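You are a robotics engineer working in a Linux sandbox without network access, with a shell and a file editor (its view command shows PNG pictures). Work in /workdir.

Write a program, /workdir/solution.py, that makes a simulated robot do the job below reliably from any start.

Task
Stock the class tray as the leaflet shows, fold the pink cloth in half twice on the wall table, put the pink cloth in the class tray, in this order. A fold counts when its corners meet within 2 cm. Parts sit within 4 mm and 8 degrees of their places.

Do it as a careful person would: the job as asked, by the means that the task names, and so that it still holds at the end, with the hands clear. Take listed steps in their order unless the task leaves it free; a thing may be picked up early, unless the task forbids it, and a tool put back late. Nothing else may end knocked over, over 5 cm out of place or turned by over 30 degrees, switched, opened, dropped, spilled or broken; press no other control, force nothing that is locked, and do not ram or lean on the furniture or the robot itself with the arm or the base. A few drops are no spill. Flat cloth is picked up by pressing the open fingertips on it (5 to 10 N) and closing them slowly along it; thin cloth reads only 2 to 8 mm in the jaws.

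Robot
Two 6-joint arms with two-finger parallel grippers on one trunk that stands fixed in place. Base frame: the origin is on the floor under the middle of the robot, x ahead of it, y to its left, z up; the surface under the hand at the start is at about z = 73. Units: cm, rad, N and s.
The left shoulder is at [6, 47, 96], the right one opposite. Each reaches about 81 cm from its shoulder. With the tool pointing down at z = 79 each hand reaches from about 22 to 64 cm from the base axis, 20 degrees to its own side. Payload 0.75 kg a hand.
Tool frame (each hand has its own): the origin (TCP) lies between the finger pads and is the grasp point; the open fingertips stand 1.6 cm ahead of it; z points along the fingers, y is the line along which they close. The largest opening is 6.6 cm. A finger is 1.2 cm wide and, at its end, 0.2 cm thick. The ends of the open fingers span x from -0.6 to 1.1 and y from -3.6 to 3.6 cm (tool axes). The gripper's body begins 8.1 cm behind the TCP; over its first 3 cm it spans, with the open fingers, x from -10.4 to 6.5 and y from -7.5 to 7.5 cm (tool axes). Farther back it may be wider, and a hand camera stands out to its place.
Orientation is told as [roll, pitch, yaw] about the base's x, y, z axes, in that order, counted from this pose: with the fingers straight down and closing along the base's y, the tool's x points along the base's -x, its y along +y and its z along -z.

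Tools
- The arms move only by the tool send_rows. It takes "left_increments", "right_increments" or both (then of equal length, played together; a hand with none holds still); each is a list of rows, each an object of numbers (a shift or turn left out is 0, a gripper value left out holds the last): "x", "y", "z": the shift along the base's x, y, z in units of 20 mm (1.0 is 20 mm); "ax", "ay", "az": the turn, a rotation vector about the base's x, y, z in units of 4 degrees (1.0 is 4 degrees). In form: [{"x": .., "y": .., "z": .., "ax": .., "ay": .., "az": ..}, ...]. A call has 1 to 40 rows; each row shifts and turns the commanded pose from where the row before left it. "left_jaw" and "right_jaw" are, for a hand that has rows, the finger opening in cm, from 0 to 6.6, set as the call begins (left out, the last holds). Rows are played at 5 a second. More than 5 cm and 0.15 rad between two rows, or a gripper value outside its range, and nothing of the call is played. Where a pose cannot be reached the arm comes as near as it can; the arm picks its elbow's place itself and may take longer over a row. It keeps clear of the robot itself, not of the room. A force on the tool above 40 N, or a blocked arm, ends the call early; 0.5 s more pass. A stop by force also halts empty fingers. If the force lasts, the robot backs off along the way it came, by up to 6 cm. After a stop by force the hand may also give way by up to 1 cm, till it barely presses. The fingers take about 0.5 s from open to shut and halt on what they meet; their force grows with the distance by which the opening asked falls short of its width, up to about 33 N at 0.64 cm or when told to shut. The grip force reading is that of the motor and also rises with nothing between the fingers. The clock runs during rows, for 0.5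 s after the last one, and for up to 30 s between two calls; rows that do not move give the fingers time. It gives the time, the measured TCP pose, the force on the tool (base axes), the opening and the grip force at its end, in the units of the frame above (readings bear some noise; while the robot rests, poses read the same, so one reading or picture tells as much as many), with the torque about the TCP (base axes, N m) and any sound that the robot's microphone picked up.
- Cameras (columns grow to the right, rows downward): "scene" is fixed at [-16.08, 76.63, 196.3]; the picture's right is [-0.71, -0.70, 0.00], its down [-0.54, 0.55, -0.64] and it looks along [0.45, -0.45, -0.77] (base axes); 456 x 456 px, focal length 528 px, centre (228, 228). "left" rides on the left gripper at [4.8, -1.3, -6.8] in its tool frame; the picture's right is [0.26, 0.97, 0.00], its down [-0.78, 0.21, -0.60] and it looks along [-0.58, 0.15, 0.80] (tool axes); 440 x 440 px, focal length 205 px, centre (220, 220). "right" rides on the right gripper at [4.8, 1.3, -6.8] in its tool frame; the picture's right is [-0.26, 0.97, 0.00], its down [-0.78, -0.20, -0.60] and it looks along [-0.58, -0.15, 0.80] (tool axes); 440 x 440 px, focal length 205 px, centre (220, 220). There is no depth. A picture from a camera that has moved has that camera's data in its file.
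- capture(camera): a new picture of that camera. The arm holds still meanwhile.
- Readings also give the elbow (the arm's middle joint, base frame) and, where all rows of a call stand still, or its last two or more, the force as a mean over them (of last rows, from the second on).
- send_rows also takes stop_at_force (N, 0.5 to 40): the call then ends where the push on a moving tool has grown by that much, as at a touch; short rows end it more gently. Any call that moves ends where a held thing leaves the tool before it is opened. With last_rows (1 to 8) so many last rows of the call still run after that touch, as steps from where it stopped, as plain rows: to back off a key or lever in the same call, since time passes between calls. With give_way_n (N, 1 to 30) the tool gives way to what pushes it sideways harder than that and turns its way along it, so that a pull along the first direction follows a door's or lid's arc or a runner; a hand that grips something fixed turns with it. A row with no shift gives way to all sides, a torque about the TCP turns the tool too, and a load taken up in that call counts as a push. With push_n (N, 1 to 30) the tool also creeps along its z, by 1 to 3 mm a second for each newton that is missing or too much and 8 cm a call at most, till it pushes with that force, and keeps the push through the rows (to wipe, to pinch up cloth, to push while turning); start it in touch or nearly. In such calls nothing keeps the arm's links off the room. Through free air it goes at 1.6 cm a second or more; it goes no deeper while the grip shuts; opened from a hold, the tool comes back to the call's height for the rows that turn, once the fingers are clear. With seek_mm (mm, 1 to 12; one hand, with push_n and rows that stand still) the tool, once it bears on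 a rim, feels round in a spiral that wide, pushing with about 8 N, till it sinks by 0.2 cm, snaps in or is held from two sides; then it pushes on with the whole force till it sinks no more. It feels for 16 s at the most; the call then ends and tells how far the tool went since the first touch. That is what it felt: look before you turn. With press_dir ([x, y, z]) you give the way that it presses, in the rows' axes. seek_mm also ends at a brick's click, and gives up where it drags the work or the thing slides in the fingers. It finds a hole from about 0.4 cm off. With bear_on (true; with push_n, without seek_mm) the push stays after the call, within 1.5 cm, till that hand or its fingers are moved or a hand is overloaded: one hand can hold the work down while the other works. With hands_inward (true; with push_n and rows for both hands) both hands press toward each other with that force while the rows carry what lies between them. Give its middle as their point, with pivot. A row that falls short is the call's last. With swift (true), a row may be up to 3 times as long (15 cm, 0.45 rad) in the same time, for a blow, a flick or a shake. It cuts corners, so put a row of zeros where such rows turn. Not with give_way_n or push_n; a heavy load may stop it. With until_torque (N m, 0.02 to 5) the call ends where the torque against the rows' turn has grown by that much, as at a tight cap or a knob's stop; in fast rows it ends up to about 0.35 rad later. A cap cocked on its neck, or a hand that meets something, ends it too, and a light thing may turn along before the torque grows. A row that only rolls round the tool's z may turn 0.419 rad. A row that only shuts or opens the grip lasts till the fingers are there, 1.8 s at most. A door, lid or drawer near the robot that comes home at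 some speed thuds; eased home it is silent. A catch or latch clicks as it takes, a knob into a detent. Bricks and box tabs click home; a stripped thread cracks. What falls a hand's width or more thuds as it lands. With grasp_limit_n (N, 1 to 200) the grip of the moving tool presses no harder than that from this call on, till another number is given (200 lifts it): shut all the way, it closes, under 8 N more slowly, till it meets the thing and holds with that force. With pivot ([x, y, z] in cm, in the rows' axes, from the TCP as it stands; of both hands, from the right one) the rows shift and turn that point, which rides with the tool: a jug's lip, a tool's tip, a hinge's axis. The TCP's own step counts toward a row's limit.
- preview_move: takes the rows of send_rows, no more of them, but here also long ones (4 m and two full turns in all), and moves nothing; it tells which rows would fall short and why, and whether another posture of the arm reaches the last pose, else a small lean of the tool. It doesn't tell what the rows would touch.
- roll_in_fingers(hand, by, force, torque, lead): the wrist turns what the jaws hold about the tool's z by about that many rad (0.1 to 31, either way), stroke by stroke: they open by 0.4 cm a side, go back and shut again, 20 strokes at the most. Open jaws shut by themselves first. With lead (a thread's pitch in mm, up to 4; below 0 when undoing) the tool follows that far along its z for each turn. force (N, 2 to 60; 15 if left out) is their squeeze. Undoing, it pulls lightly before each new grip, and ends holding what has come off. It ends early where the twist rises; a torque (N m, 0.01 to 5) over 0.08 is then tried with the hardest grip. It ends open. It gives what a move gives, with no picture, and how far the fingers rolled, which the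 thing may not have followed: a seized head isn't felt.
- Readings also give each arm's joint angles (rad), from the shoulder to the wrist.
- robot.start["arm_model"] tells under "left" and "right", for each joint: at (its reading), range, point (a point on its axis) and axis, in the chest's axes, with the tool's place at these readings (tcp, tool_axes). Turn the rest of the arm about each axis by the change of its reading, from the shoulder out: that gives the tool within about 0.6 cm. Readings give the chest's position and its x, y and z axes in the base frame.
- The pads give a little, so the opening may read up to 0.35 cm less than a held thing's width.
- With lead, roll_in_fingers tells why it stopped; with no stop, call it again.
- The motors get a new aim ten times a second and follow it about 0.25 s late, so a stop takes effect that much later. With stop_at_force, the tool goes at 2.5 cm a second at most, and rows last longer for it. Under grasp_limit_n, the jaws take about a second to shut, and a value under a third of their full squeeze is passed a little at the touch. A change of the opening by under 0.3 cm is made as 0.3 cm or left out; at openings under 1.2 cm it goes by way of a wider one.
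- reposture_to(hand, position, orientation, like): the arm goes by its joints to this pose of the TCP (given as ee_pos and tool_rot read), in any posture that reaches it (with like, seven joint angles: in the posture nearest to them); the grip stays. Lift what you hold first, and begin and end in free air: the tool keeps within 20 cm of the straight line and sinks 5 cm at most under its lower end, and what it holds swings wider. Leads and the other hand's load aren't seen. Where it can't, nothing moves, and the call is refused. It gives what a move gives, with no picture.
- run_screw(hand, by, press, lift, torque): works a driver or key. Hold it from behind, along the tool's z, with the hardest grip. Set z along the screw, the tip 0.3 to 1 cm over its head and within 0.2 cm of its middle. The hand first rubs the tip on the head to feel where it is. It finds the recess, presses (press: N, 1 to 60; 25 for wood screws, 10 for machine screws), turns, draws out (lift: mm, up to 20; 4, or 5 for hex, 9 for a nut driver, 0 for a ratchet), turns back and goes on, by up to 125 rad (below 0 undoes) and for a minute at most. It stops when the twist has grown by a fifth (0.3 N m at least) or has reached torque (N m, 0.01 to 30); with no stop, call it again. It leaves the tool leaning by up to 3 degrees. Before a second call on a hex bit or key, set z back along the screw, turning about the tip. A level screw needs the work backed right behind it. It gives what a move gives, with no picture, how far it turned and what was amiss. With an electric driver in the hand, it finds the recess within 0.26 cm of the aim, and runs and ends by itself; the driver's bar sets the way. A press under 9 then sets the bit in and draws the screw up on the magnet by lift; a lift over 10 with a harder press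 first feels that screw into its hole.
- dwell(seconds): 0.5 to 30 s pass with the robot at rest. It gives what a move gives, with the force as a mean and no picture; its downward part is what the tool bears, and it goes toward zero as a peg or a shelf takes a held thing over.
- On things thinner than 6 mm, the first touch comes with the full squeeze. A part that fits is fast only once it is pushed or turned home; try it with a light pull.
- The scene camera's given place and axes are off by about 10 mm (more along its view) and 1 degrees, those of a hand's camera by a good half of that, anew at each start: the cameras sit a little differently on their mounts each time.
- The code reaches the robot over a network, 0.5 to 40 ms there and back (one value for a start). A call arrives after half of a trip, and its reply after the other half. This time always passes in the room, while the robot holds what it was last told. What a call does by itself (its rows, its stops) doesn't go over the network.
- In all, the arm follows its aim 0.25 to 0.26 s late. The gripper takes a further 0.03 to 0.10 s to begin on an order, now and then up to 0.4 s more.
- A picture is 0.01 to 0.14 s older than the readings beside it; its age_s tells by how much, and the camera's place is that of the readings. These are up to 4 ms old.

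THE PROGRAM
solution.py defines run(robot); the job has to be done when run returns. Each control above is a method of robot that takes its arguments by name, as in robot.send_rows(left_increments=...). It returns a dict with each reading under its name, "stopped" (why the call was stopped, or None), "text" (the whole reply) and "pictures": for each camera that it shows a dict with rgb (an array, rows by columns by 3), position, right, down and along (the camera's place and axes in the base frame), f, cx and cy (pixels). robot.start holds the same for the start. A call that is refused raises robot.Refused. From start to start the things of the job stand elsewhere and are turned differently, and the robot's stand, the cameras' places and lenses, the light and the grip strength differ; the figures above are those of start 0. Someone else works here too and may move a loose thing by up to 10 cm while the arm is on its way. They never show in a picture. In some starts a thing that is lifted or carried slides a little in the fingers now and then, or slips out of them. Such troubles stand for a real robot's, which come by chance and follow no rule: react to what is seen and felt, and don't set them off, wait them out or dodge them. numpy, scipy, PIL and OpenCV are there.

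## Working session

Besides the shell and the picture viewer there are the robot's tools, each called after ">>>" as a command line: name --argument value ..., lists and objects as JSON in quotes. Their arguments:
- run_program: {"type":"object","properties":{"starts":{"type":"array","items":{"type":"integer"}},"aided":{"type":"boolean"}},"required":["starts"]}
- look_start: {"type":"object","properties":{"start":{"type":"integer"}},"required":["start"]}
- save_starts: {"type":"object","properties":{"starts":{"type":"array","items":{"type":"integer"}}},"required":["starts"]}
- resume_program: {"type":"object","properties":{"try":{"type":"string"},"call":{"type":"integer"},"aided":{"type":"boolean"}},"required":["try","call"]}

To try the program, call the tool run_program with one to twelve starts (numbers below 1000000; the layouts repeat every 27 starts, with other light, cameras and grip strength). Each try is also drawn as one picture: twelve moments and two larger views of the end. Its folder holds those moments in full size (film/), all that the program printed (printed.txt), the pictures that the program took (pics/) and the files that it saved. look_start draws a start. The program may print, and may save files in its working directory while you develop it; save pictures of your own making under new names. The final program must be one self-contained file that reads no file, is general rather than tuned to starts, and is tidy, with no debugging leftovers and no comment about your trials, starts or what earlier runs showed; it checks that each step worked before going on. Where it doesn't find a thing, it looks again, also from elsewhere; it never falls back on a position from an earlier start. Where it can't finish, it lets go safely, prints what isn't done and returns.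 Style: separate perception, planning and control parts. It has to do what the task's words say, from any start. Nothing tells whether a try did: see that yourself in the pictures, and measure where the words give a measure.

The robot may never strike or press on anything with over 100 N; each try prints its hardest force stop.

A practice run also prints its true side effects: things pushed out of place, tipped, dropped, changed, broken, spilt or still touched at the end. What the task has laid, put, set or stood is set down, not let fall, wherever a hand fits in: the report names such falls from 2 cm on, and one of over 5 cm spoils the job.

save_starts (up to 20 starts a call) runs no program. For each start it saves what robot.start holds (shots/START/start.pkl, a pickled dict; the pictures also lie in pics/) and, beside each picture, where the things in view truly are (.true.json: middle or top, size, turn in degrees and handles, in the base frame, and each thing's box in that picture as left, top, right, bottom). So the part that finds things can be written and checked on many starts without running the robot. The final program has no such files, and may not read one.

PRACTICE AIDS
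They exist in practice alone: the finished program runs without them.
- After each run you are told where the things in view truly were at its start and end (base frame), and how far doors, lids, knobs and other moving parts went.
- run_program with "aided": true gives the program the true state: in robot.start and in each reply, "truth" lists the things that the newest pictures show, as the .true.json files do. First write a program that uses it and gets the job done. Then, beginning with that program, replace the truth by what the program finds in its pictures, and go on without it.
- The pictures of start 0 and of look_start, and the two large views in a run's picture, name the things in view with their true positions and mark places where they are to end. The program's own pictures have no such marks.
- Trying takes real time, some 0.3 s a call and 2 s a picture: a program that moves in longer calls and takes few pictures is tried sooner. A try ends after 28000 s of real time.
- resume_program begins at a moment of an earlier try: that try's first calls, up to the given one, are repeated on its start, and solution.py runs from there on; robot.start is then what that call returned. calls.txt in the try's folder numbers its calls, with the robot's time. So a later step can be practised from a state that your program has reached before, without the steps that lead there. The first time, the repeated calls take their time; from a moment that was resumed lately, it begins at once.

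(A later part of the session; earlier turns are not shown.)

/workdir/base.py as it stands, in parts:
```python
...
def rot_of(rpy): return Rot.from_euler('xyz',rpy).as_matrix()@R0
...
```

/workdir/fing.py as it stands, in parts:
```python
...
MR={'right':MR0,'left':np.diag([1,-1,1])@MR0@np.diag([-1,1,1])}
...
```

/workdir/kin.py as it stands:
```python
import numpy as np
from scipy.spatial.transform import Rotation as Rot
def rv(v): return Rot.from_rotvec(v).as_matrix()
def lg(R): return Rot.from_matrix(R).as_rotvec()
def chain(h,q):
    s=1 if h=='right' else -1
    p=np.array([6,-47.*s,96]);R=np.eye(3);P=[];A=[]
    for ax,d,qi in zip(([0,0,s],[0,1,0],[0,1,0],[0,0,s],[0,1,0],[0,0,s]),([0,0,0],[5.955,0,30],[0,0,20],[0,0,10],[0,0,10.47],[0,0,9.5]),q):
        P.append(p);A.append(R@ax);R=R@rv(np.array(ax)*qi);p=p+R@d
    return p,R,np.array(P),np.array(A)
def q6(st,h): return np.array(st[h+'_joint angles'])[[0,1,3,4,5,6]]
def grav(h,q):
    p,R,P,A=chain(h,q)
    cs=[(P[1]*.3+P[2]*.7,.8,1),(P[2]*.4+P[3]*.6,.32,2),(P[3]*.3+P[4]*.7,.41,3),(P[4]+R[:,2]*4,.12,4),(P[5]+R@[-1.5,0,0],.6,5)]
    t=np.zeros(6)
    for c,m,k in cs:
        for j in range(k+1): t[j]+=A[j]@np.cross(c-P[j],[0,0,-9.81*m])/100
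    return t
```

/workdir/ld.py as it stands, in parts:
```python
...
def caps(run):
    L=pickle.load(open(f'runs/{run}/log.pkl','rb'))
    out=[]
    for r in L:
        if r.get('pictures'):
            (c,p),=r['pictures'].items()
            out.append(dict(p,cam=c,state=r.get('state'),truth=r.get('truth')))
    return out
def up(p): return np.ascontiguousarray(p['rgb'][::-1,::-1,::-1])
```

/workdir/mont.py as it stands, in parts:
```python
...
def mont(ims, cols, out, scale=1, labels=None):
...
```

```bash
cd /workdir && cat trayfit.py && cat fing.py && cat mont.py ld.py
```

```text
from ld import *
from scipy.spatial.transform import Rotation as Rot
from scipy.ndimage import map_coordinates
from scipy.optimize import least_squares
G0=dict(hw=2.3,hd=2.3,d0=5.5,d1=6.0,pu=13.5,pv=8.2,pv2=-8.2,pr=0.45,ph=6.7,ru=13.5,rv=2.1,rv2=-2.1,ro=1.85,ri=1.45,rh=1.8,su=8.5,s1=6.9,s2=2.3,s3=-2.3,s4=-6.9,so=1.35,si=0.95,sh=2.8)
def height(g,u,v):
    h=np.where((abs(u)<17.5)&(abs(v)<11.5),0.5,0.)
    h=np.where((h>0)&((abs(u)>17)|(abs(v)>11)),g['hw'],h)
    h=np.where((h>0)&(u>g['d0'])&(u<g['d1']),g['hd'],h)
    for k in('rv','rv2'):
        r=np.hypot(u-g['ru'],v-g[k]); h=np.where((r<g['ro'])&(r>g['ri']),g['rh'],h)
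    for k in('s1','s2','s3','s4'):
        r=np.hypot(u-g['su'],v-g[k]); h=np.where((r<g['so'])&(r>g['si']),g['sh'],h)
    for k in('pv','pv2'):
        r=np.hypot(u-g['pu'],v-g[k]); h=np.where(r<g['pr'],g['ph'],h)
    return h
def edges(g,c):
    "P,T,S(high side),N(face normal),chan"
    out=[]
    def add(P,T,S,N,ch,mode):
        n=len(P); b=lambda a:np.broadcast_to(np.array(a,float),(n,3))
        out.append((P,b(T),b(S),b(N),np.full(n,ch),np.full(n,mode)))
    def wall(a,b,N,top,bot,outer,n):
        a=np.array(a,float);b=np.array(b,float);t=(np.arange(n)+.5)/n
        xy=a+(b-a)*t[:,None]; T=np.r_[(b-a)/np.linalg.norm(b-a),0]; N=np.array([*N,0.])
        add(np.c_[xy,np.full(n,top)],T,-N,N,0,1)
        if outer:
            add(np.c_[xy,np.full(n,top)],T,-N,N,1,-1); add(np.c_[xy,np.full(n,bot)],T,-N*0+[0,0,1],N,1,1)
        else: add(np.c_[xy,np.full(n,bot)],T,N,N,0,1)
    for s in(1,-1):
        wall((-17.5,11.5*s),(17.5,11.5*s),(0,s),g['hw'],0,1,36); wall((17.5*s,-11.5),(17.5*s,11.5),(s,0),g['hw'],0,1,24)
        wall((-17,11*s),(17,11*s),(0,-s),g['hw'],.5,0,36); wall((17*s,-11),(17*s,11),(-s,0),g['hw'],.5,0,24)
    wall((g['d0'],-11),(g['d0'],11),(-1,0),g['hd'],.5,0,24); wall((g['d1'],-11),(g['d1'],11),(1,0),g['hd'],.5,0,24)
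    a=np.arange(24)*np.pi/12; E=np.c_[np.cos(a),np.sin(a),0*a]; T=np.c_[-np.sin(a),np.cos(a),0*a]
    for u,v,ro,ri,h in[(g['ru'],g[k],g['ro'],g['ri'],g['rh']) for k in('rv','rv2')]+[(g['su'],g[k],g['so'],g['si'],g['sh']) for k in('s1','s2','s3','s4')]:
        add([u,v,h]+ro*E,T,-E,E,0,1); add([u,v,h]+ri*E,T,E,-E,0,1)
        if ro>1.6: add([u,v,.5]+ro*E,T,E,E,0,1); add([u,v,.5]+ri*E,T,-E,-E,0,1)
    for k in('pv','pv2'):
        o=np.array([g['pu'],g[k],0]); d=(c-o)*[1,1,0]; D=np.linalg.norm(d); d/=D; s=np.array([-d[1],d[0],0]); z=np.linspace(1,6.3,12)[:,None]*[0,0,1]
        for q in(1,-1):
            e=d*g['pr']/D+q*s*np.sqrt(1-(g['pr']/D)**2)
            add(o+g['pr']*e+z,[0,0,1],-e,d,2,0)
        for q in(-.3,0,.3):
            e=-d*np.cos(q)+s*np.sin(q); add((o+g['pr']*e*0.9+[0,0,g['ph']])[None],np.cross([0,0,1],e),-e,d,2,0)
            add((o-g['pr']*e+[0,0,.5])[None],np.cross([0,0,1],e),e,d,2,0)
    return [np.concatenate(x) for x in zip(*out)]
def visible(g,P,N,mode,c):
    d=c-P; L=np.linalg.norm(d,axis=1); d/=L[:,None]
    f=(d*N).sum(1); ok=np.where(mode==1,f>0.12,np.where(mode==-1,f<-0.02,True))
    s=np.arange(0.25,12,0.15)
    Q=P[:,None]+d[:,None]*s[None,:,None]
    return ok&~(height(g,Q[...,0],Q[...,1])>Q[...,2]+0.02).any(1)
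def chans(rgb):
    f=cv2.GaussianBlur(rgb.astype(np.float32),(0,0),0.7)
    lum=f.mean(2); b=(f[...,2]-f[...,0])
    nb=b/(cv2.GaussianBlur(lum,(0,0),3)+20)
    return np.stack([lum/(cv2.GaussianBlur(lum,(0,0),3)+10),nb,-nb]),lum,b/(lum+10)
def proj(P,R,c,f=205.2):
    q=(P-c)@R; return q[:,:2]/np.maximum(q[:,2:],1e-3)*f+219.5,q[:,2]
def measure(g,ch,bad,R,c,rng):
    P,T,S,N,k,mode=edges(g,c); uv,z=proj(P,R,c)
    ok=visible(g,P,N,mode,c)&(z>2)&(uv>3).all(1)&(uv<436).all(1)
    ok[ok]&=~bad[uv[ok,1].astype(int),uv[ok,0].astype(int)]
    i=np.flatnonzero(ok); uv=uv[i]
    t=proj(P[i]+.01*T[i],R,c)[0]-uv; t/=np.linalg.norm(t,axis=1)[:,None]; n=np.c_[-t[:,1],t[:,0]]
    n*=np.sign(((proj(P[i]+.01*S[i],R,c)[0]-uv)*n).sum(1))[:,None]
    s=np.arange(-rng-1,rng+1.01,.5); prof=0
    for o in(-1,0,1):
        X=uv[:,None]+n[:,None]*s[None,:,None]+o*t[:,None]
        prof=prof+map_coordinates(ch,[np.repeat(k[i][:,None],len(s),1),X[...,1],X[...,0]],order=1,mode='nearest')/3
    gr=prof[:,2:]-prof[:,:-2]; s=s[1:-1]
    j=np.argmax((gr*np.exp(-.5*(s/rng)**2))[:,1:-1],1)+1; r=np.arange(len(j)); a,b,cc=gr[r,j-1],gr[r,j],gr[r,j+1]
    off=s[j]+.5*np.clip(.5*(a-cc)/np.minimum(a-2*b+cc,-1e-6),-1,1)
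    w=np.clip((b-.02)/.08,0,1)
    return i,uv+n*off[:,None],n,w
def fit(g,pic,R,c,ranges=(25,18,12,8,6,4,3,2,2)):
    ch,lum,b=chans(pic['rgb'])
    bad=cv2.dilate(cv2.morphologyEx(((lum<45)&(b<.3)).astype(np.uint8),cv2.MORPH_OPEN,np.ones((7,7))),np.ones((9,9)))>0
    R0,c0=R,c
    for rng in ranges:
        i,m,n,w=measure(g,ch,bad,R,c,rng); E=edges(g,c); P=E[0][i]
        if rng>7: w=w*(E[4][i]>0)+.1*w
        def res(x):
            Rx=Rot.from_rotvec(x[:3]).as_matrix()@R
            return np.r_[((proj(P,Rx,c+x[3:])[0]-m)*n).sum(1)*w,Rot.from_matrix(Rx@R0.T).as_rotvec()*5,(c+x[3:]-c0)*.3]
        s=least_squares(res,np.zeros(6),loss='cauchy',f_scale=max(.4,rng/4),x_scale=[.01]*3+[.2]*3)
        R=Rot.from_rotvec(s.x[:3]).as_matrix()@R;c=c+s.x[3:]
    r=res(s.x)[:-6]
    return R,c,(i,m,n,w),(np.mean((abs(r)<.7)&(w>.3)),len(i))
def draw(g,pic,R,c):
    im=cv2.resize(pic['rgb'][...,::-1],None,fx=2,fy=2,interpolation=cv2.INTER_CUBIC)
    P,T,S,N,k,mode=edges(g,c); uv,z=proj(P,R,c); ok=visible(g,P,N,mode,c)&(z>2)
    for u in uv[ok]:
        if abs(u).max()<1000: cv2.circle(im,tuple(np.round((u*2+.5)*4).astype(int).tolist()),5,(0,0,255),-1,cv2.LINE_AA,2)
    return im[::-1,::-1]
def trayT(truth):
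    t=[t for t in truth if t['name']=='class tray' and 'centre' in t][0]
    return Rot.from_euler('z',t['yaw']+90,degrees=True).as_matrix(),np.array([*t['centre'][:2],73.])
def nominal(p,Rt,ct): return Rt.T@np.c_[p['right'],p['down'],p['along']],Rt.T@(p['position']-ct)
if __name__=='__main__':
    C=caps('004_start0')[10:32]; Rt,ct=trayT(C[0]['truth']); ims=[]
    for p in C:
        R,c=nominal(p,Rt,ct); R1,c1,M,q=fit(G0,p,R,c)
        print(np.degrees(Rot.from_matrix(R1@R.T).as_rotvec()),c1-c,q); ims.append(draw(G0,p,R1,c1))
    mont(ims[:4],2,'v/b.png')
from ld import *
from kin import *
from scipy.ndimage import map_coordinates
from scipy.optimize import least_squares
MR0=Rot.from_matrix(np.array([[-0.2545,0.967,-0.001],[-0.7765,-0.2045,-0.596],[-0.5768,-0.1505,0.803]]).T).as_matrix()
MR={'right':MR0,'left':np.diag([1,-1,1])@MR0@np.diag([-1,1,1])}
MP={'right':np.array([4.757,1.263,-6.765]),'left':np.array([4.705,-1.335,-6.735])}
def pts(F,w):
    P=[];T=[];S=[]
    for s in(1,-1):
        f=F
        A=np.array([f[0],s*(w/2+f[1]),f[2]]);B=np.array([f[3],s*(w/2+f[4]),f[5]])
        d1=np.array([f[6],s*f[9],-1]);d2=np.array([f[7],s*f[8],-1])
        for t in np.linspace(.3,4.5,12): P.append(A+t*d1);T.append(d1);S.append([-1,0,0])
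        for t in np.linspace(.3,2.0,8): P.append(B+t*d2);T.append(d2);S.append([1,0,0])
        B2=np.array([f[3],s*(w/2+f[1]),f[5]])
        for t in np.linspace(.25,.75,4): P.append(A+(B2-A)*t);T.append(B2-A);S.append([0,0,1])
    return np.array(P),np.array(T),np.array(S,float)
def pr(P,h,x):
    q=(P-MP[h]-x[:3])@(rv(x[3:])@MR[h]); return q[:,:2]/q[:,2:]*205.2+219.5
def meas(F,d,x,rng):
    P,T,S=pts(F,d['w']);h=d['h'];uv=pr(P,h,x);t=pr(P+.01*T,h,x)-uv;t/=np.linalg.norm(t,axis=1)[:,None];n=np.c_[-t[:,1],t[:,0]]
    n*=np.sign(((pr(P+.01*S,h,x)-uv)*n).sum(1))[:,None]
    s=np.arange(-rng-1,rng+1.01,.5);X=uv[:,None]+n[:,None]*s[None,:,None]
    prof=map_coordinates(d['lum'],[X[...,1],X[...,0]],order=1,mode='nearest');gr=prof[:,2:]-prof[:,:-2];s=s[1:-1]
    j=np.argmax(gr[:,1:-1],1)+1; r=np.arange(len(j)); a,b,cc=gr[r,j-1],gr[r,j],gr[r,j+1]
    off=s[j]+.5*np.clip(.5*(a-cc)/np.minimum(a-2*b+cc,-1e-6),-1,1)
    return uv+n*off[:,None],n,np.clip((b-5)/15,0,1)*(uv>2).all(1)*(uv<437).all(1)
def fit(F,ds,x,ranges):
    for rng in ranges:
        M=[meas(F,d,x,rng) for d in ds];Ps=[pts(F,d['w'])[0] for d in ds]
        res=lambda x:np.r_[np.concatenate([((pr(P,d['h'],x)-m)*n).sum(1)*w for P,d,(m,n,w) in zip(Ps,ds,M)]),x[:3]*.5,x[3:]*60]
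        s=least_squares(res,x,loss='cauchy',f_scale=max(.3,rng/3));x=s.x
    return x,M,np.median(abs(s.fun))
G=[]
lum=lambda p:cv2.GaussianBlur(p['rgb'].astype(np.float32).mean(2),(0,0),.7)
for run in ('004_start0','004_start1','004_start3','004_start6'):
    C=caps(run)
    for k in (0,5): G.append([dict(h=p['cam'],w=p['state'][p['cam']+'_width'],lum=lum(p)) for p in (C[k],C[k+1])])
for i in range(31):
    s=pickle.load(open(f'shots/{i}/start.pkl','rb'))
    for h in('left','right'): G.append([dict(h=h,w=s[h+'_width'],lum=lum(s['pictures'][h]))])
F=np.array([-.5,0,1.6,.5,.1,1.6,-.1,.35,.3,0])
if __name__=='__main__':
  X=[np.zeros(6) for g in G]
  for it in range(7):
    H=np.zeros((10,10));B=np.zeros(10);Q=[]
    for k,g in enumerate(G):
        X[k],M,q=fit(F,g,X[k],(30,20,12,7,4) if it<2 else (4,2));Q.append(q)
        if it<1 and k>=8 or it>1 and q>.3: continue
        def res(F,x): return np.r_[np.concatenate([((pr(pts(F,d['w'])[0],d['h'],x)-m)*n).sum(1)*w for d,(m,n,w) in zip(g,M)]),x[:3]*.5,x[3:]*60]
        x=X[k];r=res(F,x);w=1/np.sqrt(1+(r/(2 if it<2 else .5))**2)
        Jp=np.array([(res(F,x+e*1e-4)-r)/1e-4 for e in np.eye(6)]).T*w[:,None];Jg=np.array([(res(F+e*1e-4,x)-r)/1e-4 for e in np.eye(10)]).T*w[:,None]
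        Pm=np.eye(len(r))-Jp@np.linalg.pinv(Jp);Jg=Pm@Jg;H+=Jg.T@Jg;B+=Jg.T@(Pm@(r*w))
    F=F-np.linalg.solve(H+.1*np.eye(10),B);print(F,np.median(Q),np.mean(np.array(Q)<.3))
  X=np.array(X);ok=np.array(Q)<.3;hs=np.array([g[0]['h'] for g in G])
  for h in MP: m=ok&(hs==h);print(h,X[m,:3].mean(0),X[m,:3].std(0),X[m,:3].min(0),X[m,:3].max(0),np.degrees(X[m,3:].mean(0)),np.degrees(X[m,3:].std(0)))
  print(np.c_[X[:8,:3],np.degrees(X[:8,3:]),Q[:8]],[[d['w'] for d in g] for g in G[:8]])
import sys, cv2, numpy as np
def mont(ims, cols, out, scale=1, labels=None):
    ims=[cv2.resize(i,None,fx=scale,fy=scale,interpolation=cv2.INTER_CUBIC) if scale!=1 else i.copy() for i in ims]
    h=max(i.shape[0] for i in ims); w=max(i.shape[1] for i in ims)
    rows=(len(ims)+cols-1)//cols
    M=np.zeros((rows*h,cols*w,3),np.uint8)
    for k,i in enumerate(ims):
        if labels: cv2.putText(i,str(labels[k]),(3,16),0,0.55,(0,255,255),2)
        M[(k//cols)*h:(k//cols)*h+i.shape[0],(k%cols)*w:(k%cols)*w+i.shape[1]]=i
    cv2.imwrite(out,M)
import pickle,glob,numpy as np,cv2
from mont import mont
np.set_printoptions(precision=2,suppress=True,linewidth=170)
def caps(run):
    L=pickle.load(open(f'runs/{run}/log.pkl','rb'))
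    out=[]
    for r in L:
        if r.get('pictures'):
            (c,p),=r['pictures'].items()
            out.append(dict(p,cam=c,state=r.get('state'),truth=r.get('truth')))
    return out
def up(p): return np.ascontiguousarray(p['rgb'][::-1,::-1,::-1])
```

View /workdir/start0/pics/000_scene.png

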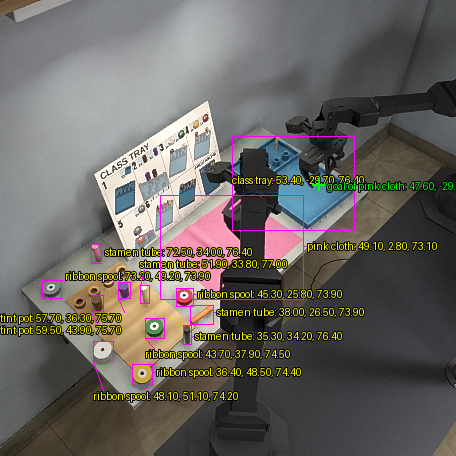

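```bash
cd /workdir && cat > t0.py <<'E'
from ld import *
C=caps('004_start0')
mont([up(p) for p in C[32:48:2]]+[up(C[i]) for i in (0,10,16,24)],4,'v/a.png')
for t in C[33]['truth']: print(t)
import pickle
s=pickle.load(open('shots/0/start.pkl','rb')); print(s.keys()); print(s['text'][:1500])
E
python t0.py; cat shots/0/pics/000_scene.true.json | head -c 3000
```

```text
{'name': 'class tray', 'centre': [53.4, -29.7, 76.4], 'size': [23.0, 35.0, 6.8], 'yaw': -93.0, 'tilt': 0, 'foot_top_z': [73.0, 79.8]}
{'name': 'ribbon spool', 'centre': [43.7, 37.9, 74.5], 'size': [4.6, 4.4, 1.8], 'yaw': 152.0, 'tilt': 0, 'foot_top_z': [73.6, 75.4]}
{'name': 'ribbon spool', 'centre': [48.1, 51.1, 74.2], 'size': [4.6, 4.4, 1.8], 'yaw': -62.0, 'tilt': 8, 'foot_top_z': [72.9, 75.5]}
{'name': 'ribbon spool', 'centre': [45.3, 25.8, 73.9], 'size': [4.6, 4.4, 1.8], 'yaw': 90.0, 'tilt': 0, 'foot_top_z': [73.0, 74.8]}
{'name': 'ribbon spool', 'centre': [36.4, 48.5, 74.4], 'size': [4.6, 4.4, 1.8], 'yaw': -161.0, 'tilt': 15, 'foot_top_z': [72.8, 76.1]}
{'name': 'ribbon spool', 'centre': [73.2, 49.2, 73.9], 'size': [4.6, 4.4, 1.8], 'yaw': -35.0, 'tilt': 0, 'foot_top_z': [73.0, 74.8]}
{'name': 'stamen tube', 'centre': [35.3, 34.2, 76.4], 'size': [1.8, 1.8, 6.8], 'yaw': -33.0, 'tilt': 0, 'foot_top_z': [73.0, 79.8]}
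{'name': 'stamen tube', 'centre': [38.0, 26.5, 73.9], 'size': [1.8, 1.8, 6.8], 'yaw': 175.0, 'tilt': 89, 'foot_top_z': [72.5, 75.2]}
{'name': 'stamen tube', 'centre': [51.9, 33.8, 77.0], 'size': [1.8, 1.8, 6.8], 'yaw': -110.0, 'tilt': 0, 'foot_top_z': [73.6, 80.4]}
{'name': 'stamen tube', 'centre': [72.5, 34.0, 76.4], 'size': [1.8, 1.8, 6.8], 'yaw': -66.0, 'tilt': 0, 'foot_top_z': [73.0, 79.8]}
{'name': 'tint pot', 'centre': [57.7, 36.3, 75.7], 'size': [2.7, 2.7, 4.2], 'yaw': -70.0, 'tilt': 0, 'foot_top_z': [73.6, 77.8]}
{'name': 'tint pot', 'centre': [59.5, 43.9, 75.7], 'size': [2.7, 2.7, 4.2], 'yaw': 123.0, 'tilt': 0, 'foot_top_z': [73.6, 77.8]}
{'name': 'pink cloth', 'centre': [49.1, 2.8, 73.1], 'corners': [[35.0, -13.7, 73.1], [62.6, -13.5, 73.1], [63.2, 18.7, 73.1], [35.4, 19.5, 73.1]], 'top_z': 74.1, 'own_corners': [[35.4, 19.5, 73.1], [35.0, -13.7, 73.1], [62.6, -13.5, 73.1], [63.2, 18.7, 73.1]], 'lies_open': 0.98}
{'name': 'wall table', 'top': [56.0, 5.0, 73.0], 'size': [98.0, 45.7], 'yaw': -90.0}
{'name': 'class tray', 'top': [47.6, -29.4, 73.5], 'size': [22.0, 22.5], 'yaw': -93.0}
{'name': 'parts board', 'centre': [52.2, 39.5, 74.1], 'size': [19.0, 31.0, 2.2], 'yaw': -90.0, 'tilt': 0, 'foot_top_z': [73.0, 75.2]}
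dict_keys(['stopped', 'text', 't', 'left_ee_pos', 'left_tool_rot', 'left_contact_force', 'left_torque', 'left_width', 'left_gripper_force', 'left_joint angles', 'left_elbow', 'right_ee_pos', 'right_tool_rot', 'right_contact_force', 'right_torque', 'right_width', 'right_gripper_force', 'right_joint angles', 'right_elbow', 'chest position', 'chest axes', 'pictures', 'arm_model'])
t: 0.0
left_ee_pos: [31.19, 16.85, 107.11]
left_tool_rot: [0.009, 0.007, -0.002]
left_contact_force: [-0.9, 0.7, -1.0]
left_torque: [0.0, 0.04, 0.03]
left_width: 6.6
left_gripper_force: 0.1
left_joint angles: [0.874, 0.124, 0.0, 1.381, 0.0, 1.649, 0.873]
left_elbow: [12.12, 39.59, 125.0]
right_ee_pos: [33.33, -12.03, 101.25]
right_tool_rot: [-0.007, 0.005, 0.0]
right_contact_force: [0.7, 0.4, -0.2]
right_torque: [-0.06, 0.02, 0.0]
right_width: 6.6
right_gripper_force: 0.0
right_joint angles: [0.908, 0.302, 0.0, 1.323, 0.0, 1.525, 0.906]
right_elbow: [15.0, -35.52, 122.9]
chest position: [-0.01, -0.01, 96.0]
chest axes: [[1.0, 0.0, 0.0], [0.0, 1.0, 0.0], [0.0, 0.0, 1.0]]
{"time_s": 0.0, "things": [{"name": "class tray", "centre": [53.4, -29.7, 76.4], "size": [23.0, 35.0, 6.8], "yaw": -93.0, "tilt": 0, "foot_top_z": [73.0, 79.8], "box": [232, 136, 354, 230]}, {"name": "ribbon spool", "centre": [43.7, 37.9, 74.5], "size": [4.6, 4.4, 1.8], "yaw": 152.0, "tilt": 0, "foot_top_z": [73.6, 75.4], "box": [145, 318, 164, 338]}, {"name": "ribbon spool", "centre": [48.1, 51.1, 74.2], "size": [4.6, 4.4, 1.8], "yaw": -62.0, "tilt": 8, "foot_top_z": [72.9, 75.5], "box": [93, 341, 113, 361]}, {"name": "ribbon spool", "centre": [45.3, 25.8, 73.9], "size": [4.6, 4.4, 1.8], "yaw": 90.0, "tilt": 0, "foot_top_z": [73.0, 74.8], "box": [176, 288, 193, 306]}, {"name": "ribbon spool", "centre": [36.4, 48.5, 74.4], "size":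 [4.6, 4.4, 1.8], "yaw": -161.0, "tilt": 15, "foot_top_z": [72.8, 76.1], "box": [132, 364, 152, 385]}, {"name": "ribbon spool", "centre": [73.2, 49.2, 73.9], "size": [4.6, 4.4, 1.8], "yaw": -35.0, "tilt": 0, "foot_top_z": [73.0, 74.8], "box": [42, 280, 61, 298]}, {"name": "stamen tube", "centre": [35.3, 34.2, 76.4], "size": [1.8, 1.8, 6.8], "yaw": -33.0, "tilt": 0, "foot_top_z": [73.0, 79.8], "box": [183, 325, 191, 344]}, {"name": "stamen tube", "centre": [38.0, 26.5, 73.9], "size": [1.8, 1.8, 6.8], "yaw": 175.0, "tilt": 89, "foot_top_z": [72.5, 75.2], "box": [190, 305, 213, 324]}, {"name": "stamen tube", "centre": [51.9, 33.8, 77.0], "size": [1.8, 1.8, 6.8], "yaw": -110.0, "tilt": 0, "foot_top_z": [73.6, 80.4], "box": [140, 285, 149, 303]}, {"name": "stamen tube", "centre": [72.5, 34.0, 76.4], "size": [1.8, 1.8, 6.8], "yaw": -66.0, "tilt": 0, "foot_top_z": [73.0, 79.8], "box": [91, 244, 101, 263]}, {"name": "tint pot", "centre": [57.7, 36.3, 75.7], "size": [2.7, 2.7, 4.2], "yaw": -70.0, "tilt": 0, "foot_top_z": [73.6, 77.8], "box": [118, 282, 130, 298]}, {"name": "tint pot", "centre": [59.5, 43.9, 75.7], "size": [2.7, 2.7, 4.2], "yaw": 123.0, "tilt": 0, "foot_top_z": [73.6, 77.8], "box": [91, 295, 103, 311]}, {"name": "pink cloth", "centre": [49.1, 2.8, 73.1], "corners": [[35.0, -13.7, 73.1], [62.6, -13.5, 73.1], [63.2, 18.7, 73.1], [35.4, 19.5, 73.1]], "top_z": 74.1, "own_corners": [[35.4, 19.5, 73.1], [35.0, -13.7, 73.1], [62.6, -13.5, 73.1], [63.2, 18.7, 73.1]], "lies_open": 0.98, "box": [160, 195, 303, 299]}, {"name": "wall table", "top": [56.0, 5.0, 73.0], "size": [98.0, 45.7], "yaw": -90.0}, {"name": "class tray", "top": [47.6, -29.4, 73.5], "size": [22.0, 22.5], "yaw": -93.0}]}
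```

View /workdir/v/a.png

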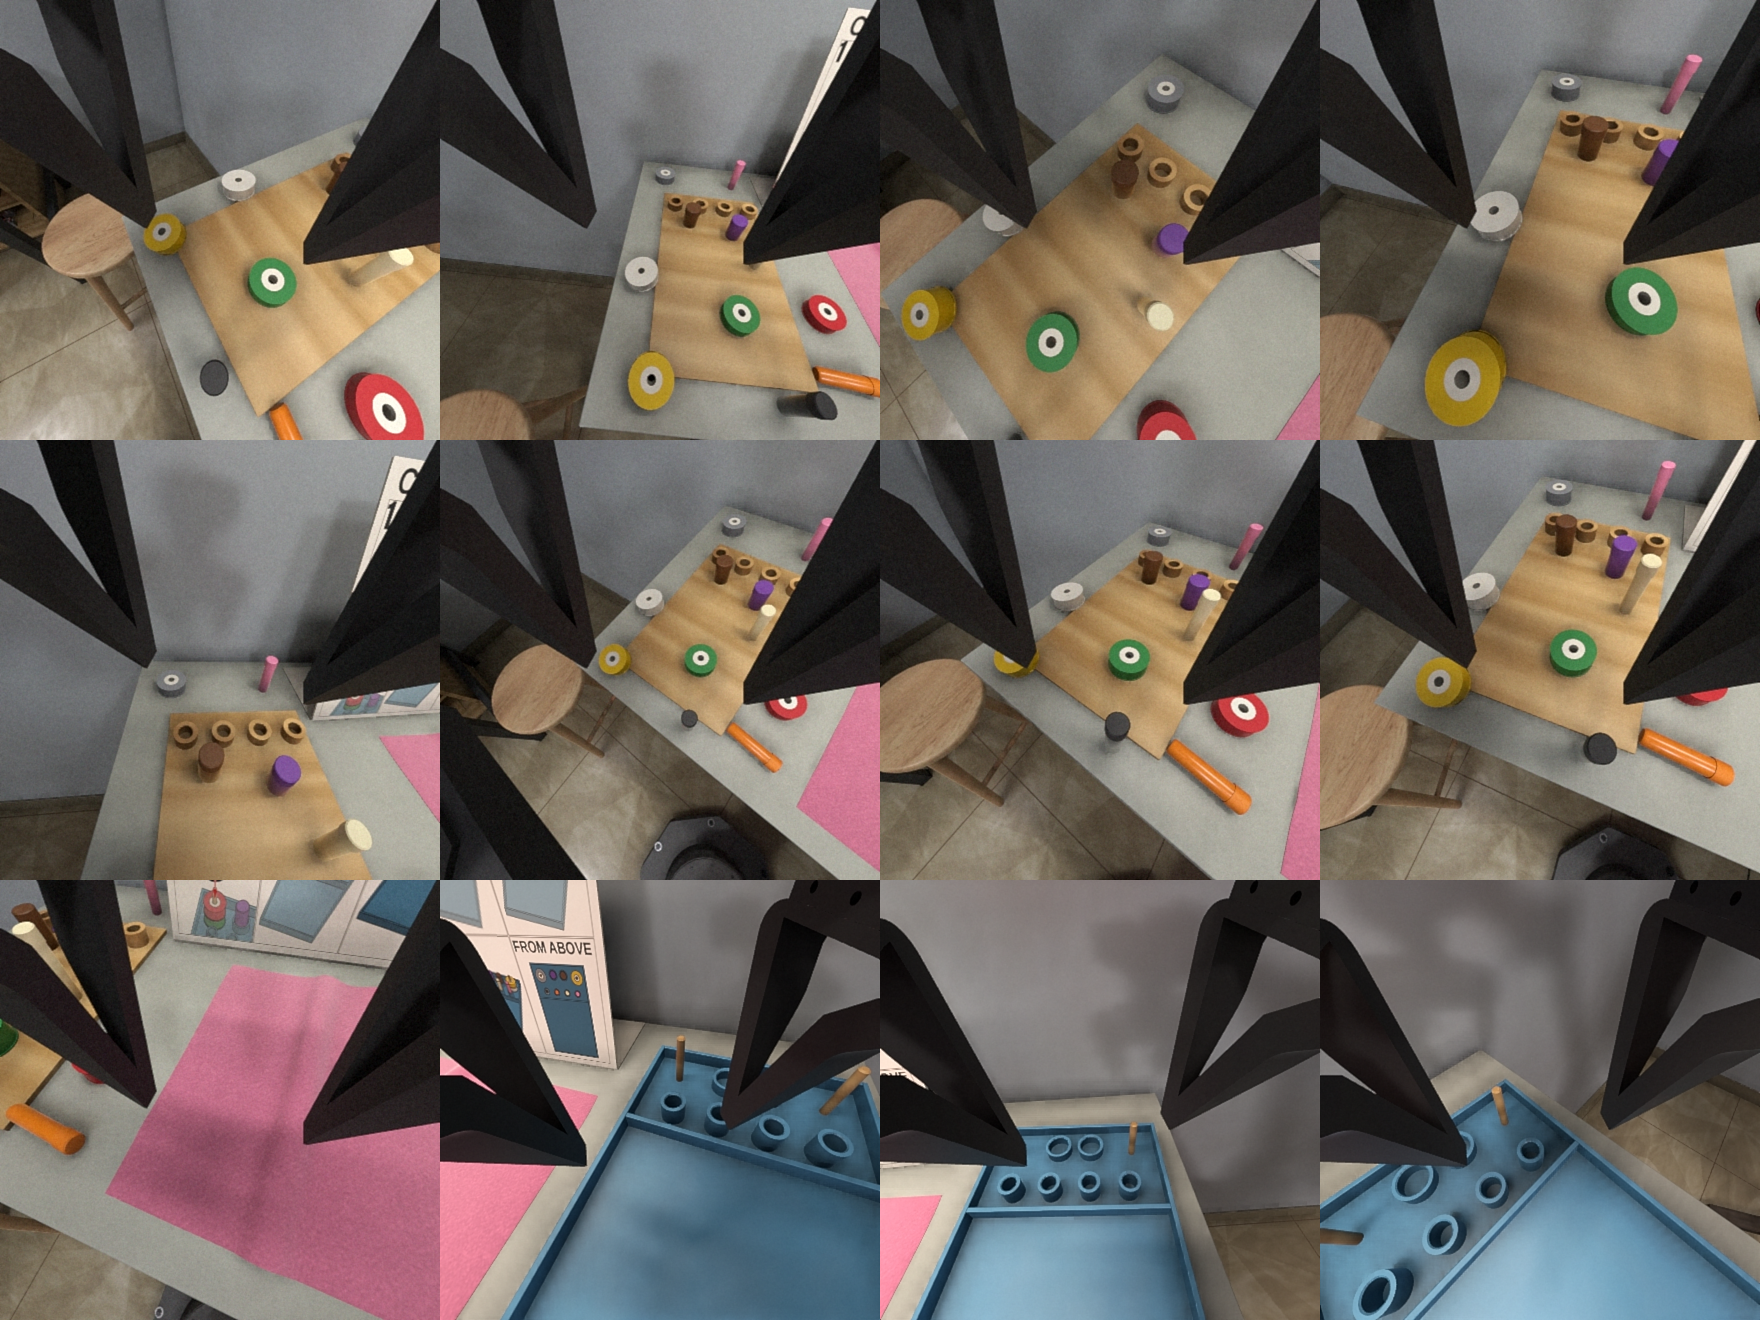

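```bash
cd /workdir && mkdir -p src && cat > t1.py <<'E'
import pickle,numpy as np
from kin import *
from base import rot_of
from scipy.optimize import least_squares
np.set_printoptions(precision=2,suppress=True,linewidth=170)
def ik(h,p,R,q): return least_squares(lambda q:np.r_[chain(h,q)[0]-p,20*lg(chain(h,q)[1]@R.T)],q).x
for run in('005_start0','005_start1'):
    L=[r for r in pickle.load(open(f'runs/{run}/log.pkl','rb')) if 'qc' in r]
    h='right';E=[];T=[]
    for r in L:
        q=ik(h,np.array(r[h+'_ee_pos']),rot_of(r[h+'_tool_rot']),q6(r,h)); p,R,P,A=chain(h,q)
        F=np.array(r[h+'_contact_force']);M=np.array(r[h+'_torque'])
        T.append([a@(np.cross((p-o)/100,F)+M) for o,a in zip(P,A)]);E.append(r['qc']-q)
    E=np.array(E);T=np.array(T)
    for sl in(slice(0,40),slice(40,80)):
        print(run,[np.polyfit(E[sl,j],T[sl,j],1).round(2) for j in range(6)],np.degrees(np.ptp(E[sl],axis=0)),grav(h,L[sl][0]['qc']))
E
python t1.py; cat runs/005_start0/printed.txt | head -40
```

```text
005_start0 [array([-60.74,   0.28]), array([-9.69,  0.4 ]), array([-279.77,   -2.17]), array([-24.41,  -0.58]), array([-201.02,   -1.45]), array([-6.59,  0.12])] [0.58 2.91 1.57 0.91 1.36 1.13] [ 0.    7.79  3.48 -0.01  0.25  0.  ]
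005_start0 [array([-41.59,   0.12]), array([-4.42,  0.32]), array([-352.29,   -2.25]), array([-21.99,  -0.24]), array([-276.34,   -1.34]), array([-8.63,  0.08])] [0.79 2.35 1.33 0.81 1.32 1.12] [0.   6.13 3.2  0.03 0.08 0.  ]
005_start1 [array([-122.35,    0.76]), array([17.48,  0.49]), array([-406.34,   -1.91]), array([-12.34,  -0.35]), array([-347.79,   -3.17]), array([-5.47,  0.09])] [0.48 2.89 1.5  0.96 1.58 1.07] [ 0.    8.55  3.65 -0.02  0.25  0.  ]
005_start1 [array([-33.81,   0.03]), array([18.38,  0.31]), array([-391.62,   -1.97]), array([-23.53,  -0.37]), array([-320.61,   -1.65]), array([-6.18,  0.06])] [0.52 2.46 1.39 1.1  1.31 0.98] [0.   6.86 3.32 0.03 0.08 0.  ]
right go [ 47.4 -29.7  80. ] err [-0.7   0.19  0.47] [ 0.69  0.52 -0.  ] None F [-9.3, -3.4, 3.3] w 0.0 t 74.7 2.28
right go [ 47.4 -29.7  72. ] err [-0.25  0.04  3.06] [ 0.92 -0.29  0.12] stopped in row 7 (right hand): the force on the tool changed by as much as was asked; the commanded pose now lies on the row's line, as far along as the tool got F [-1.4, -0.2, 1.2] w 0.0 t 78.0 4.93
t: 78.0
left_ee_pos: [31.21, 16.81, 107.1]
left_tool_rot: [0.01, 0.007, -0.001]
left_contact_force: [0.2, -0.4, 0.1]
left_torque: [-0.01, 0.0, -0.01]
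left_width: 6.6
left_gripper_force: 0.0
left_joint angles: [0.876, 0.126, 0.0, 1.377, -0.002, 1.653, 0.873]
left_elbow: [12.21, 39.59, 125.0]
right_ee_pos: [47.15, -29.66, 75.06]
right_tool_rot: [0.016, -0.005, 0.002]
right_contact_force: [-1.4, -0.2, 1.2]
right_torque: [0.15, -0.32, -0.03]
right_width: 0.0
right_gripper_force: 25.7
right_joint angles: [0.394, 0.658, 0.0, 1.689, 0.017, 0.784, 0.379]
right_elbow: [27.28, -38.2, 116.11]
right joints allow a turn about the tool's z of: [2.618, -3.316]
chest position: [-0.02, 0.0, 96.0]
chest axes: [[1.0, 0.0, 0.0001], [0.0, 1.0, -0.0001], [-0.0001, 0.0001, 1.0]]
stopped in row 7 (right hand): the force on the tool changed by as much as was asked; the commanded pose now lies on the row's line, as far along as the tool got
[47.15, -29.66, 75.07] [-1.9, 0.2, 0.1]
[47.15, -29.66, 75.07] [-1.2, -0.4, 0.6]
right go [ 47.4 -29.7  77. ] err [-0.54 -0.05  1.86] [0.17 1.32 0.17] None F [-1.4, -0.4, -6.5] w 0.0 t 80.3 1.39
right go [ 47.4 -29.7  82. ] err [-0.2   0.03  1.85] [0.17 1.43 0.17] None F [0.2, 1.3, -6.1] w 0.0 t 81.2 1.33
```

```bash
cd /workdir && cat > t0.py <<'E'
from ld import *
C=caps('004_start0')
mont([up(p) for p in C[0:4]+C[5:9]],4,'v/a.png',0.8)
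import pickle,json
from base import rot_of
for i in range(0,31,4):
    s=pickle.load(open(f'shots/{i}/start.pkl','rb'))
    for h in('left','right'):
        p=s['pictures'][h];R=rot_of(s[h+'_tool_rot'])
        print(i,h,R.T@(np.array(p['position'])-s[h+'_ee_pos']),p['f'],p['cx'],s[h+'_ee_pos'],s[h+'_tool_rot'],s['pictures']['scene']['f'],s['chest position'])
E
python t0.py
```

```text
0 left [ 4.71 -1.35 -6.77] 205.2 220.0 [31.19, 16.85, 107.11] [0.009, 0.007, -0.002] 527.9 [-0.01, -0.01, 96.0]
0 right [ 4.74  1.27 -6.75] 205.2 220.0 [33.33, -12.03, 101.25] [-0.007, 0.005, 0.0] 527.9 [-0.01, -0.01, 96.0]
4 left [ 4.74 -1.37 -6.8 ] 205.2 220.0 [28.95, 75.33, 106.4] [-0.028, 0.023, -0.002] 399.0 [-0.01, 0.01, 95.99]
4 right [ 4.73  1.28 -6.75] 205.2 220.0 [33.41, -11.65, 100.12] [-0.01, 0.007, 0.002] 399.0 [-0.01, 0.01, 95.99]
8 left [ 4.68 -1.35 -6.77] 205.2 220.0 [38.98, 15.12, 97.36] [0.009, 0.009, -0.002] 531.3 [-0.0, 0.01, 96.0]
8 right [ 4.74  1.27 -6.75] 205.2 220.0 [33.52, -11.48, 103.27] [-0.011, 0.007, 0.002] 531.3 [-0.0, 0.01, 96.0]
12 left [ 4.69 -1.33 -6.76] 205.2 220.0 [35.61, 22.08, 106.76] [0.009, 0.007, -0.002] 532.0 [-0.0, 0.0, 95.99]
12 right [ 4.74  1.26 -6.78] 205.2 220.0 [34.29, -8.86, 101.17] [-0.009, 0.007, 0.002] 532.0 [-0.0, 0.0, 95.99]
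16 left [ 4.85 -1.19 -6.75] 205.2 220.0 [41.69, 24.86, 97.31] [0.005, 0.011, 0.0] 399.4 [0.0, 0.0, 96.01]
16 right [ 4.76  1.27 -6.74] 205.2 220.0 [34.01, -9.67, 101.74] [-0.012, 0.009, 0.002] 399.4 [0.0, 0.0, 96.01]
20 left [ 4.86 -1.28 -6.77] 205.2 220.0 [31.24, 73.13, 101.83] [-0.026, 0.028, 0.0] 458.6 [-0.0, 0.0, 96.01]
20 right [ 4.76  1.29 -6.76] 205.2 220.0 [37.65, -18.27, 99.41] [-0.008, 0.007, 0.0] 458.6 [-0.0, 0.0, 96.01]
24 left [ 4.75 -1.39 -6.76] 205.2 220.0 [30.51, 73.84, 102.78] [-0.026, 0.024, 0.002] 626.4 [-0.02, -0.01, 96.0]
24 right [ 4.76  1.26 -6.75] 205.2 220.0 [34.36, -8.16, 98.25] [-0.01, 0.009, 0.0] 626.4 [-0.02, -0.01, 96.0]
28 left [ 4.7  -1.28 -6.79] 205.2 220.0 [35.76, 21.73, 100.77] [0.009, 0.009, -0.002] 417.0 [-0.01, -0.0, 96.0]
28 right [ 4.77  1.27 -6.74] 205.2 220.0 [39.2, -14.41, 96.99] [-0.009, 0.009, 0.002] 417.0 [-0.01, -0.0, 96.0]
```

View /workdir/v/a.png

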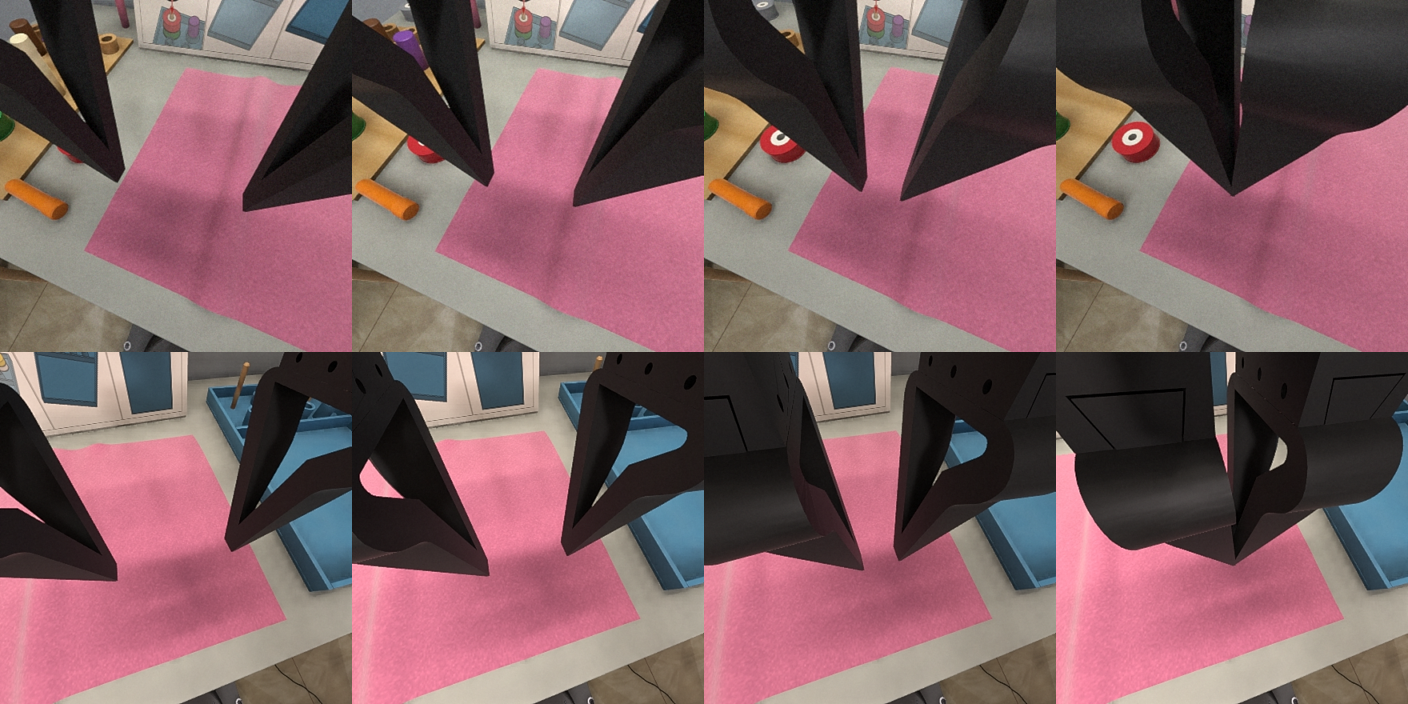

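```bash
cd /workdir && cat > t0.py <<'E'
from ld import *
from base import rot_of
from kin import *
from fing import MR
for run in('004_start0','004_start1'):
  C=caps(run)
  for p in C[0:10:2]+C[10:48:3]:
    h=p['cam'];s=p['state'];R=rot_of(s[h+'_tool_rot'])
    print(h,R.T@(np.array(p['position'])-s[h+'_ee_pos']),np.degrees(lg(R.T@np.c_[p['right'],p['down'],p['along']]@MR[h].T)),p['position'],p.get('age_s'))
print(p.keys())
E
python t0.py
```

```text
left [ 4.7  -1.33 -6.79] [-0.09  0.   -0.29] [38.23 10.73 89.69] 0.043
left [ 4.71 -1.35 -6.76] [-0.17 -0.04 -0.25] [38.23 10.72 89.59] 0.036
left [ 4.68 -1.32 -6.78] [-0.05  0.01 -0.3 ] [38.3  10.69 89.52] 0.018
right [ 4.78  1.28 -6.76] [ 0.07 -0.04 -0.03] [38.42 -3.06 89.38] 0.022
right [ 4.78  1.27 -6.77] [-0.02 -0.03 -0.03] [38.44 -3.07 89.4 ] 0.014
right [ 4.73  1.23 -6.76] [-0.04 -0.02 -0.05] [ 49.34 -26.53  91.44] 0.017
right [ 4.77  1.24 -6.75] [-0.02 -0.01 -0.08] [ 41.82 -32.89  96.5 ] 0.027
right [ 4.75  1.3  -6.77] [-0.01  0.01 -0.01] [ 49.85 -34.03  98.  ] 0.026
right [ 4.74  1.27 -6.75] [-0.04  0.02  0.  ] [ 41.56 -38.66  94.6 ] 0.043
right [ 4.77  1.27 -6.74] [ 0.03  0.01 -0.05] [ 54.71 -22.26  92.65] 0.029
right [ 4.77  1.27 -6.78] [-0.03 -0.04 -0.03] [ 38.8  -30.17  91.57] 0.024
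right [ 4.75  1.26 -6.76] [-0.03  0.02  0.04] [ 50.05 -24.26  97.18] 0.02
right [ 4.79  1.26 -6.78] [-0.07 -0.09 -0.04] [ 47.96 -27.38  90.46] 0.014
left [ 4.7  -1.33 -6.76] [-0.16  0.02 -0.27] [ 33.7   49.72 102.2 ] 0.033
left [ 4.74 -1.34 -6.75] [-0.17 -0.01 -0.21] [ 53.96  34.11 101.13] 0.031
left [ 4.67 -1.27 -6.75] [-0.09  0.07 -0.18] [49.49 45.96 99.53] 0.019
left [ 4.68 -1.34 -6.78] [-0.04  0.04 -0.24] [34.25 39.24 95.61] 0.047
left [ 4.71 -1.38 -6.77] [-0.16 -0.03 -0.28] [33.53 37.21 93.78] 0.037
left [ 4.66 -1.27 -6.81] [-0.    0.08 -0.1 ] [38.4  10.8  89.77] 0.105
left [ 4.63 -1.29 -6.8 ] [-0.    0.13 -0.06] [38.45 10.85 89.68] 0.117
left [ 4.61 -1.29 -6.79] [-0.06  0.1  -0.04] [38.43 10.85 89.54] 0.118
right [ 4.75  1.27 -6.73] [0.12 0.1  0.12] [38.33 -2.84 89.91] 0.106
right [ 4.75  1.26 -6.74] [0.04 0.11 0.13] [38.35 -2.82 89.91] 0.108
right [ 4.72  1.26 -6.71] [-0.    0.08  0.16] [ 54.33 -27.48  91.3 ] 0.133
right [ 4.77  1.23 -6.75] [0.11 0.04 0.11] [ 46.78 -33.81  96.1 ] 0.108
right [ 4.73  1.25 -6.75] [0.08 0.08 0.14] [ 54.81 -35.07  98.11] 0.131
right [ 4.77  1.24 -6.75] [0.08 0.07 0.19] [ 46.5  -39.63  94.53] 0.133
right [ 4.76  1.27 -6.75] [0.1  0.04 0.09] [ 56.43 -35.49  92.19] 0.109
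right [ 4.74  1.28 -6.75] [0.09 0.08 0.15] [ 52.8  -28.57  92.1 ] 0.111
right [ 4.76  1.27 -6.75] [0.09 0.11 0.14] [ 46.26 -22.85  95.09] 0.135
right [ 4.8   1.26 -6.74] [0.08 0.02 0.12] [ 43.77 -34.1   92.64] 0.114
left [ 4.7  -1.34 -6.77] [-0.19  0.03 -0.05] [ 32.16  33.62 103.09] 0.114
left [ 4.63 -1.31 -6.73] [-0.08  0.11 -0.08] [52.11 43.47 99.56] 0.13
left [ 4.64 -1.24 -6.8 ] [-0.08  0.11 -0.03] [42.48 45.13 95.86] 0.105
left [ 4.67 -1.3  -6.78] [-0.11  0.1  -0.12] [33.62 36.88 96.94] 0.116
left [ 4.62 -1.23 -6.79] [-0.03  0.15 -0.01] [48.06 44.68 95.55] 0.114
dict_keys(['position', 'right', 'down', 'along', 'f', 'cx', 'cy', 'age_s', 'rgb', 'cam', 'state', 'truth'])
```

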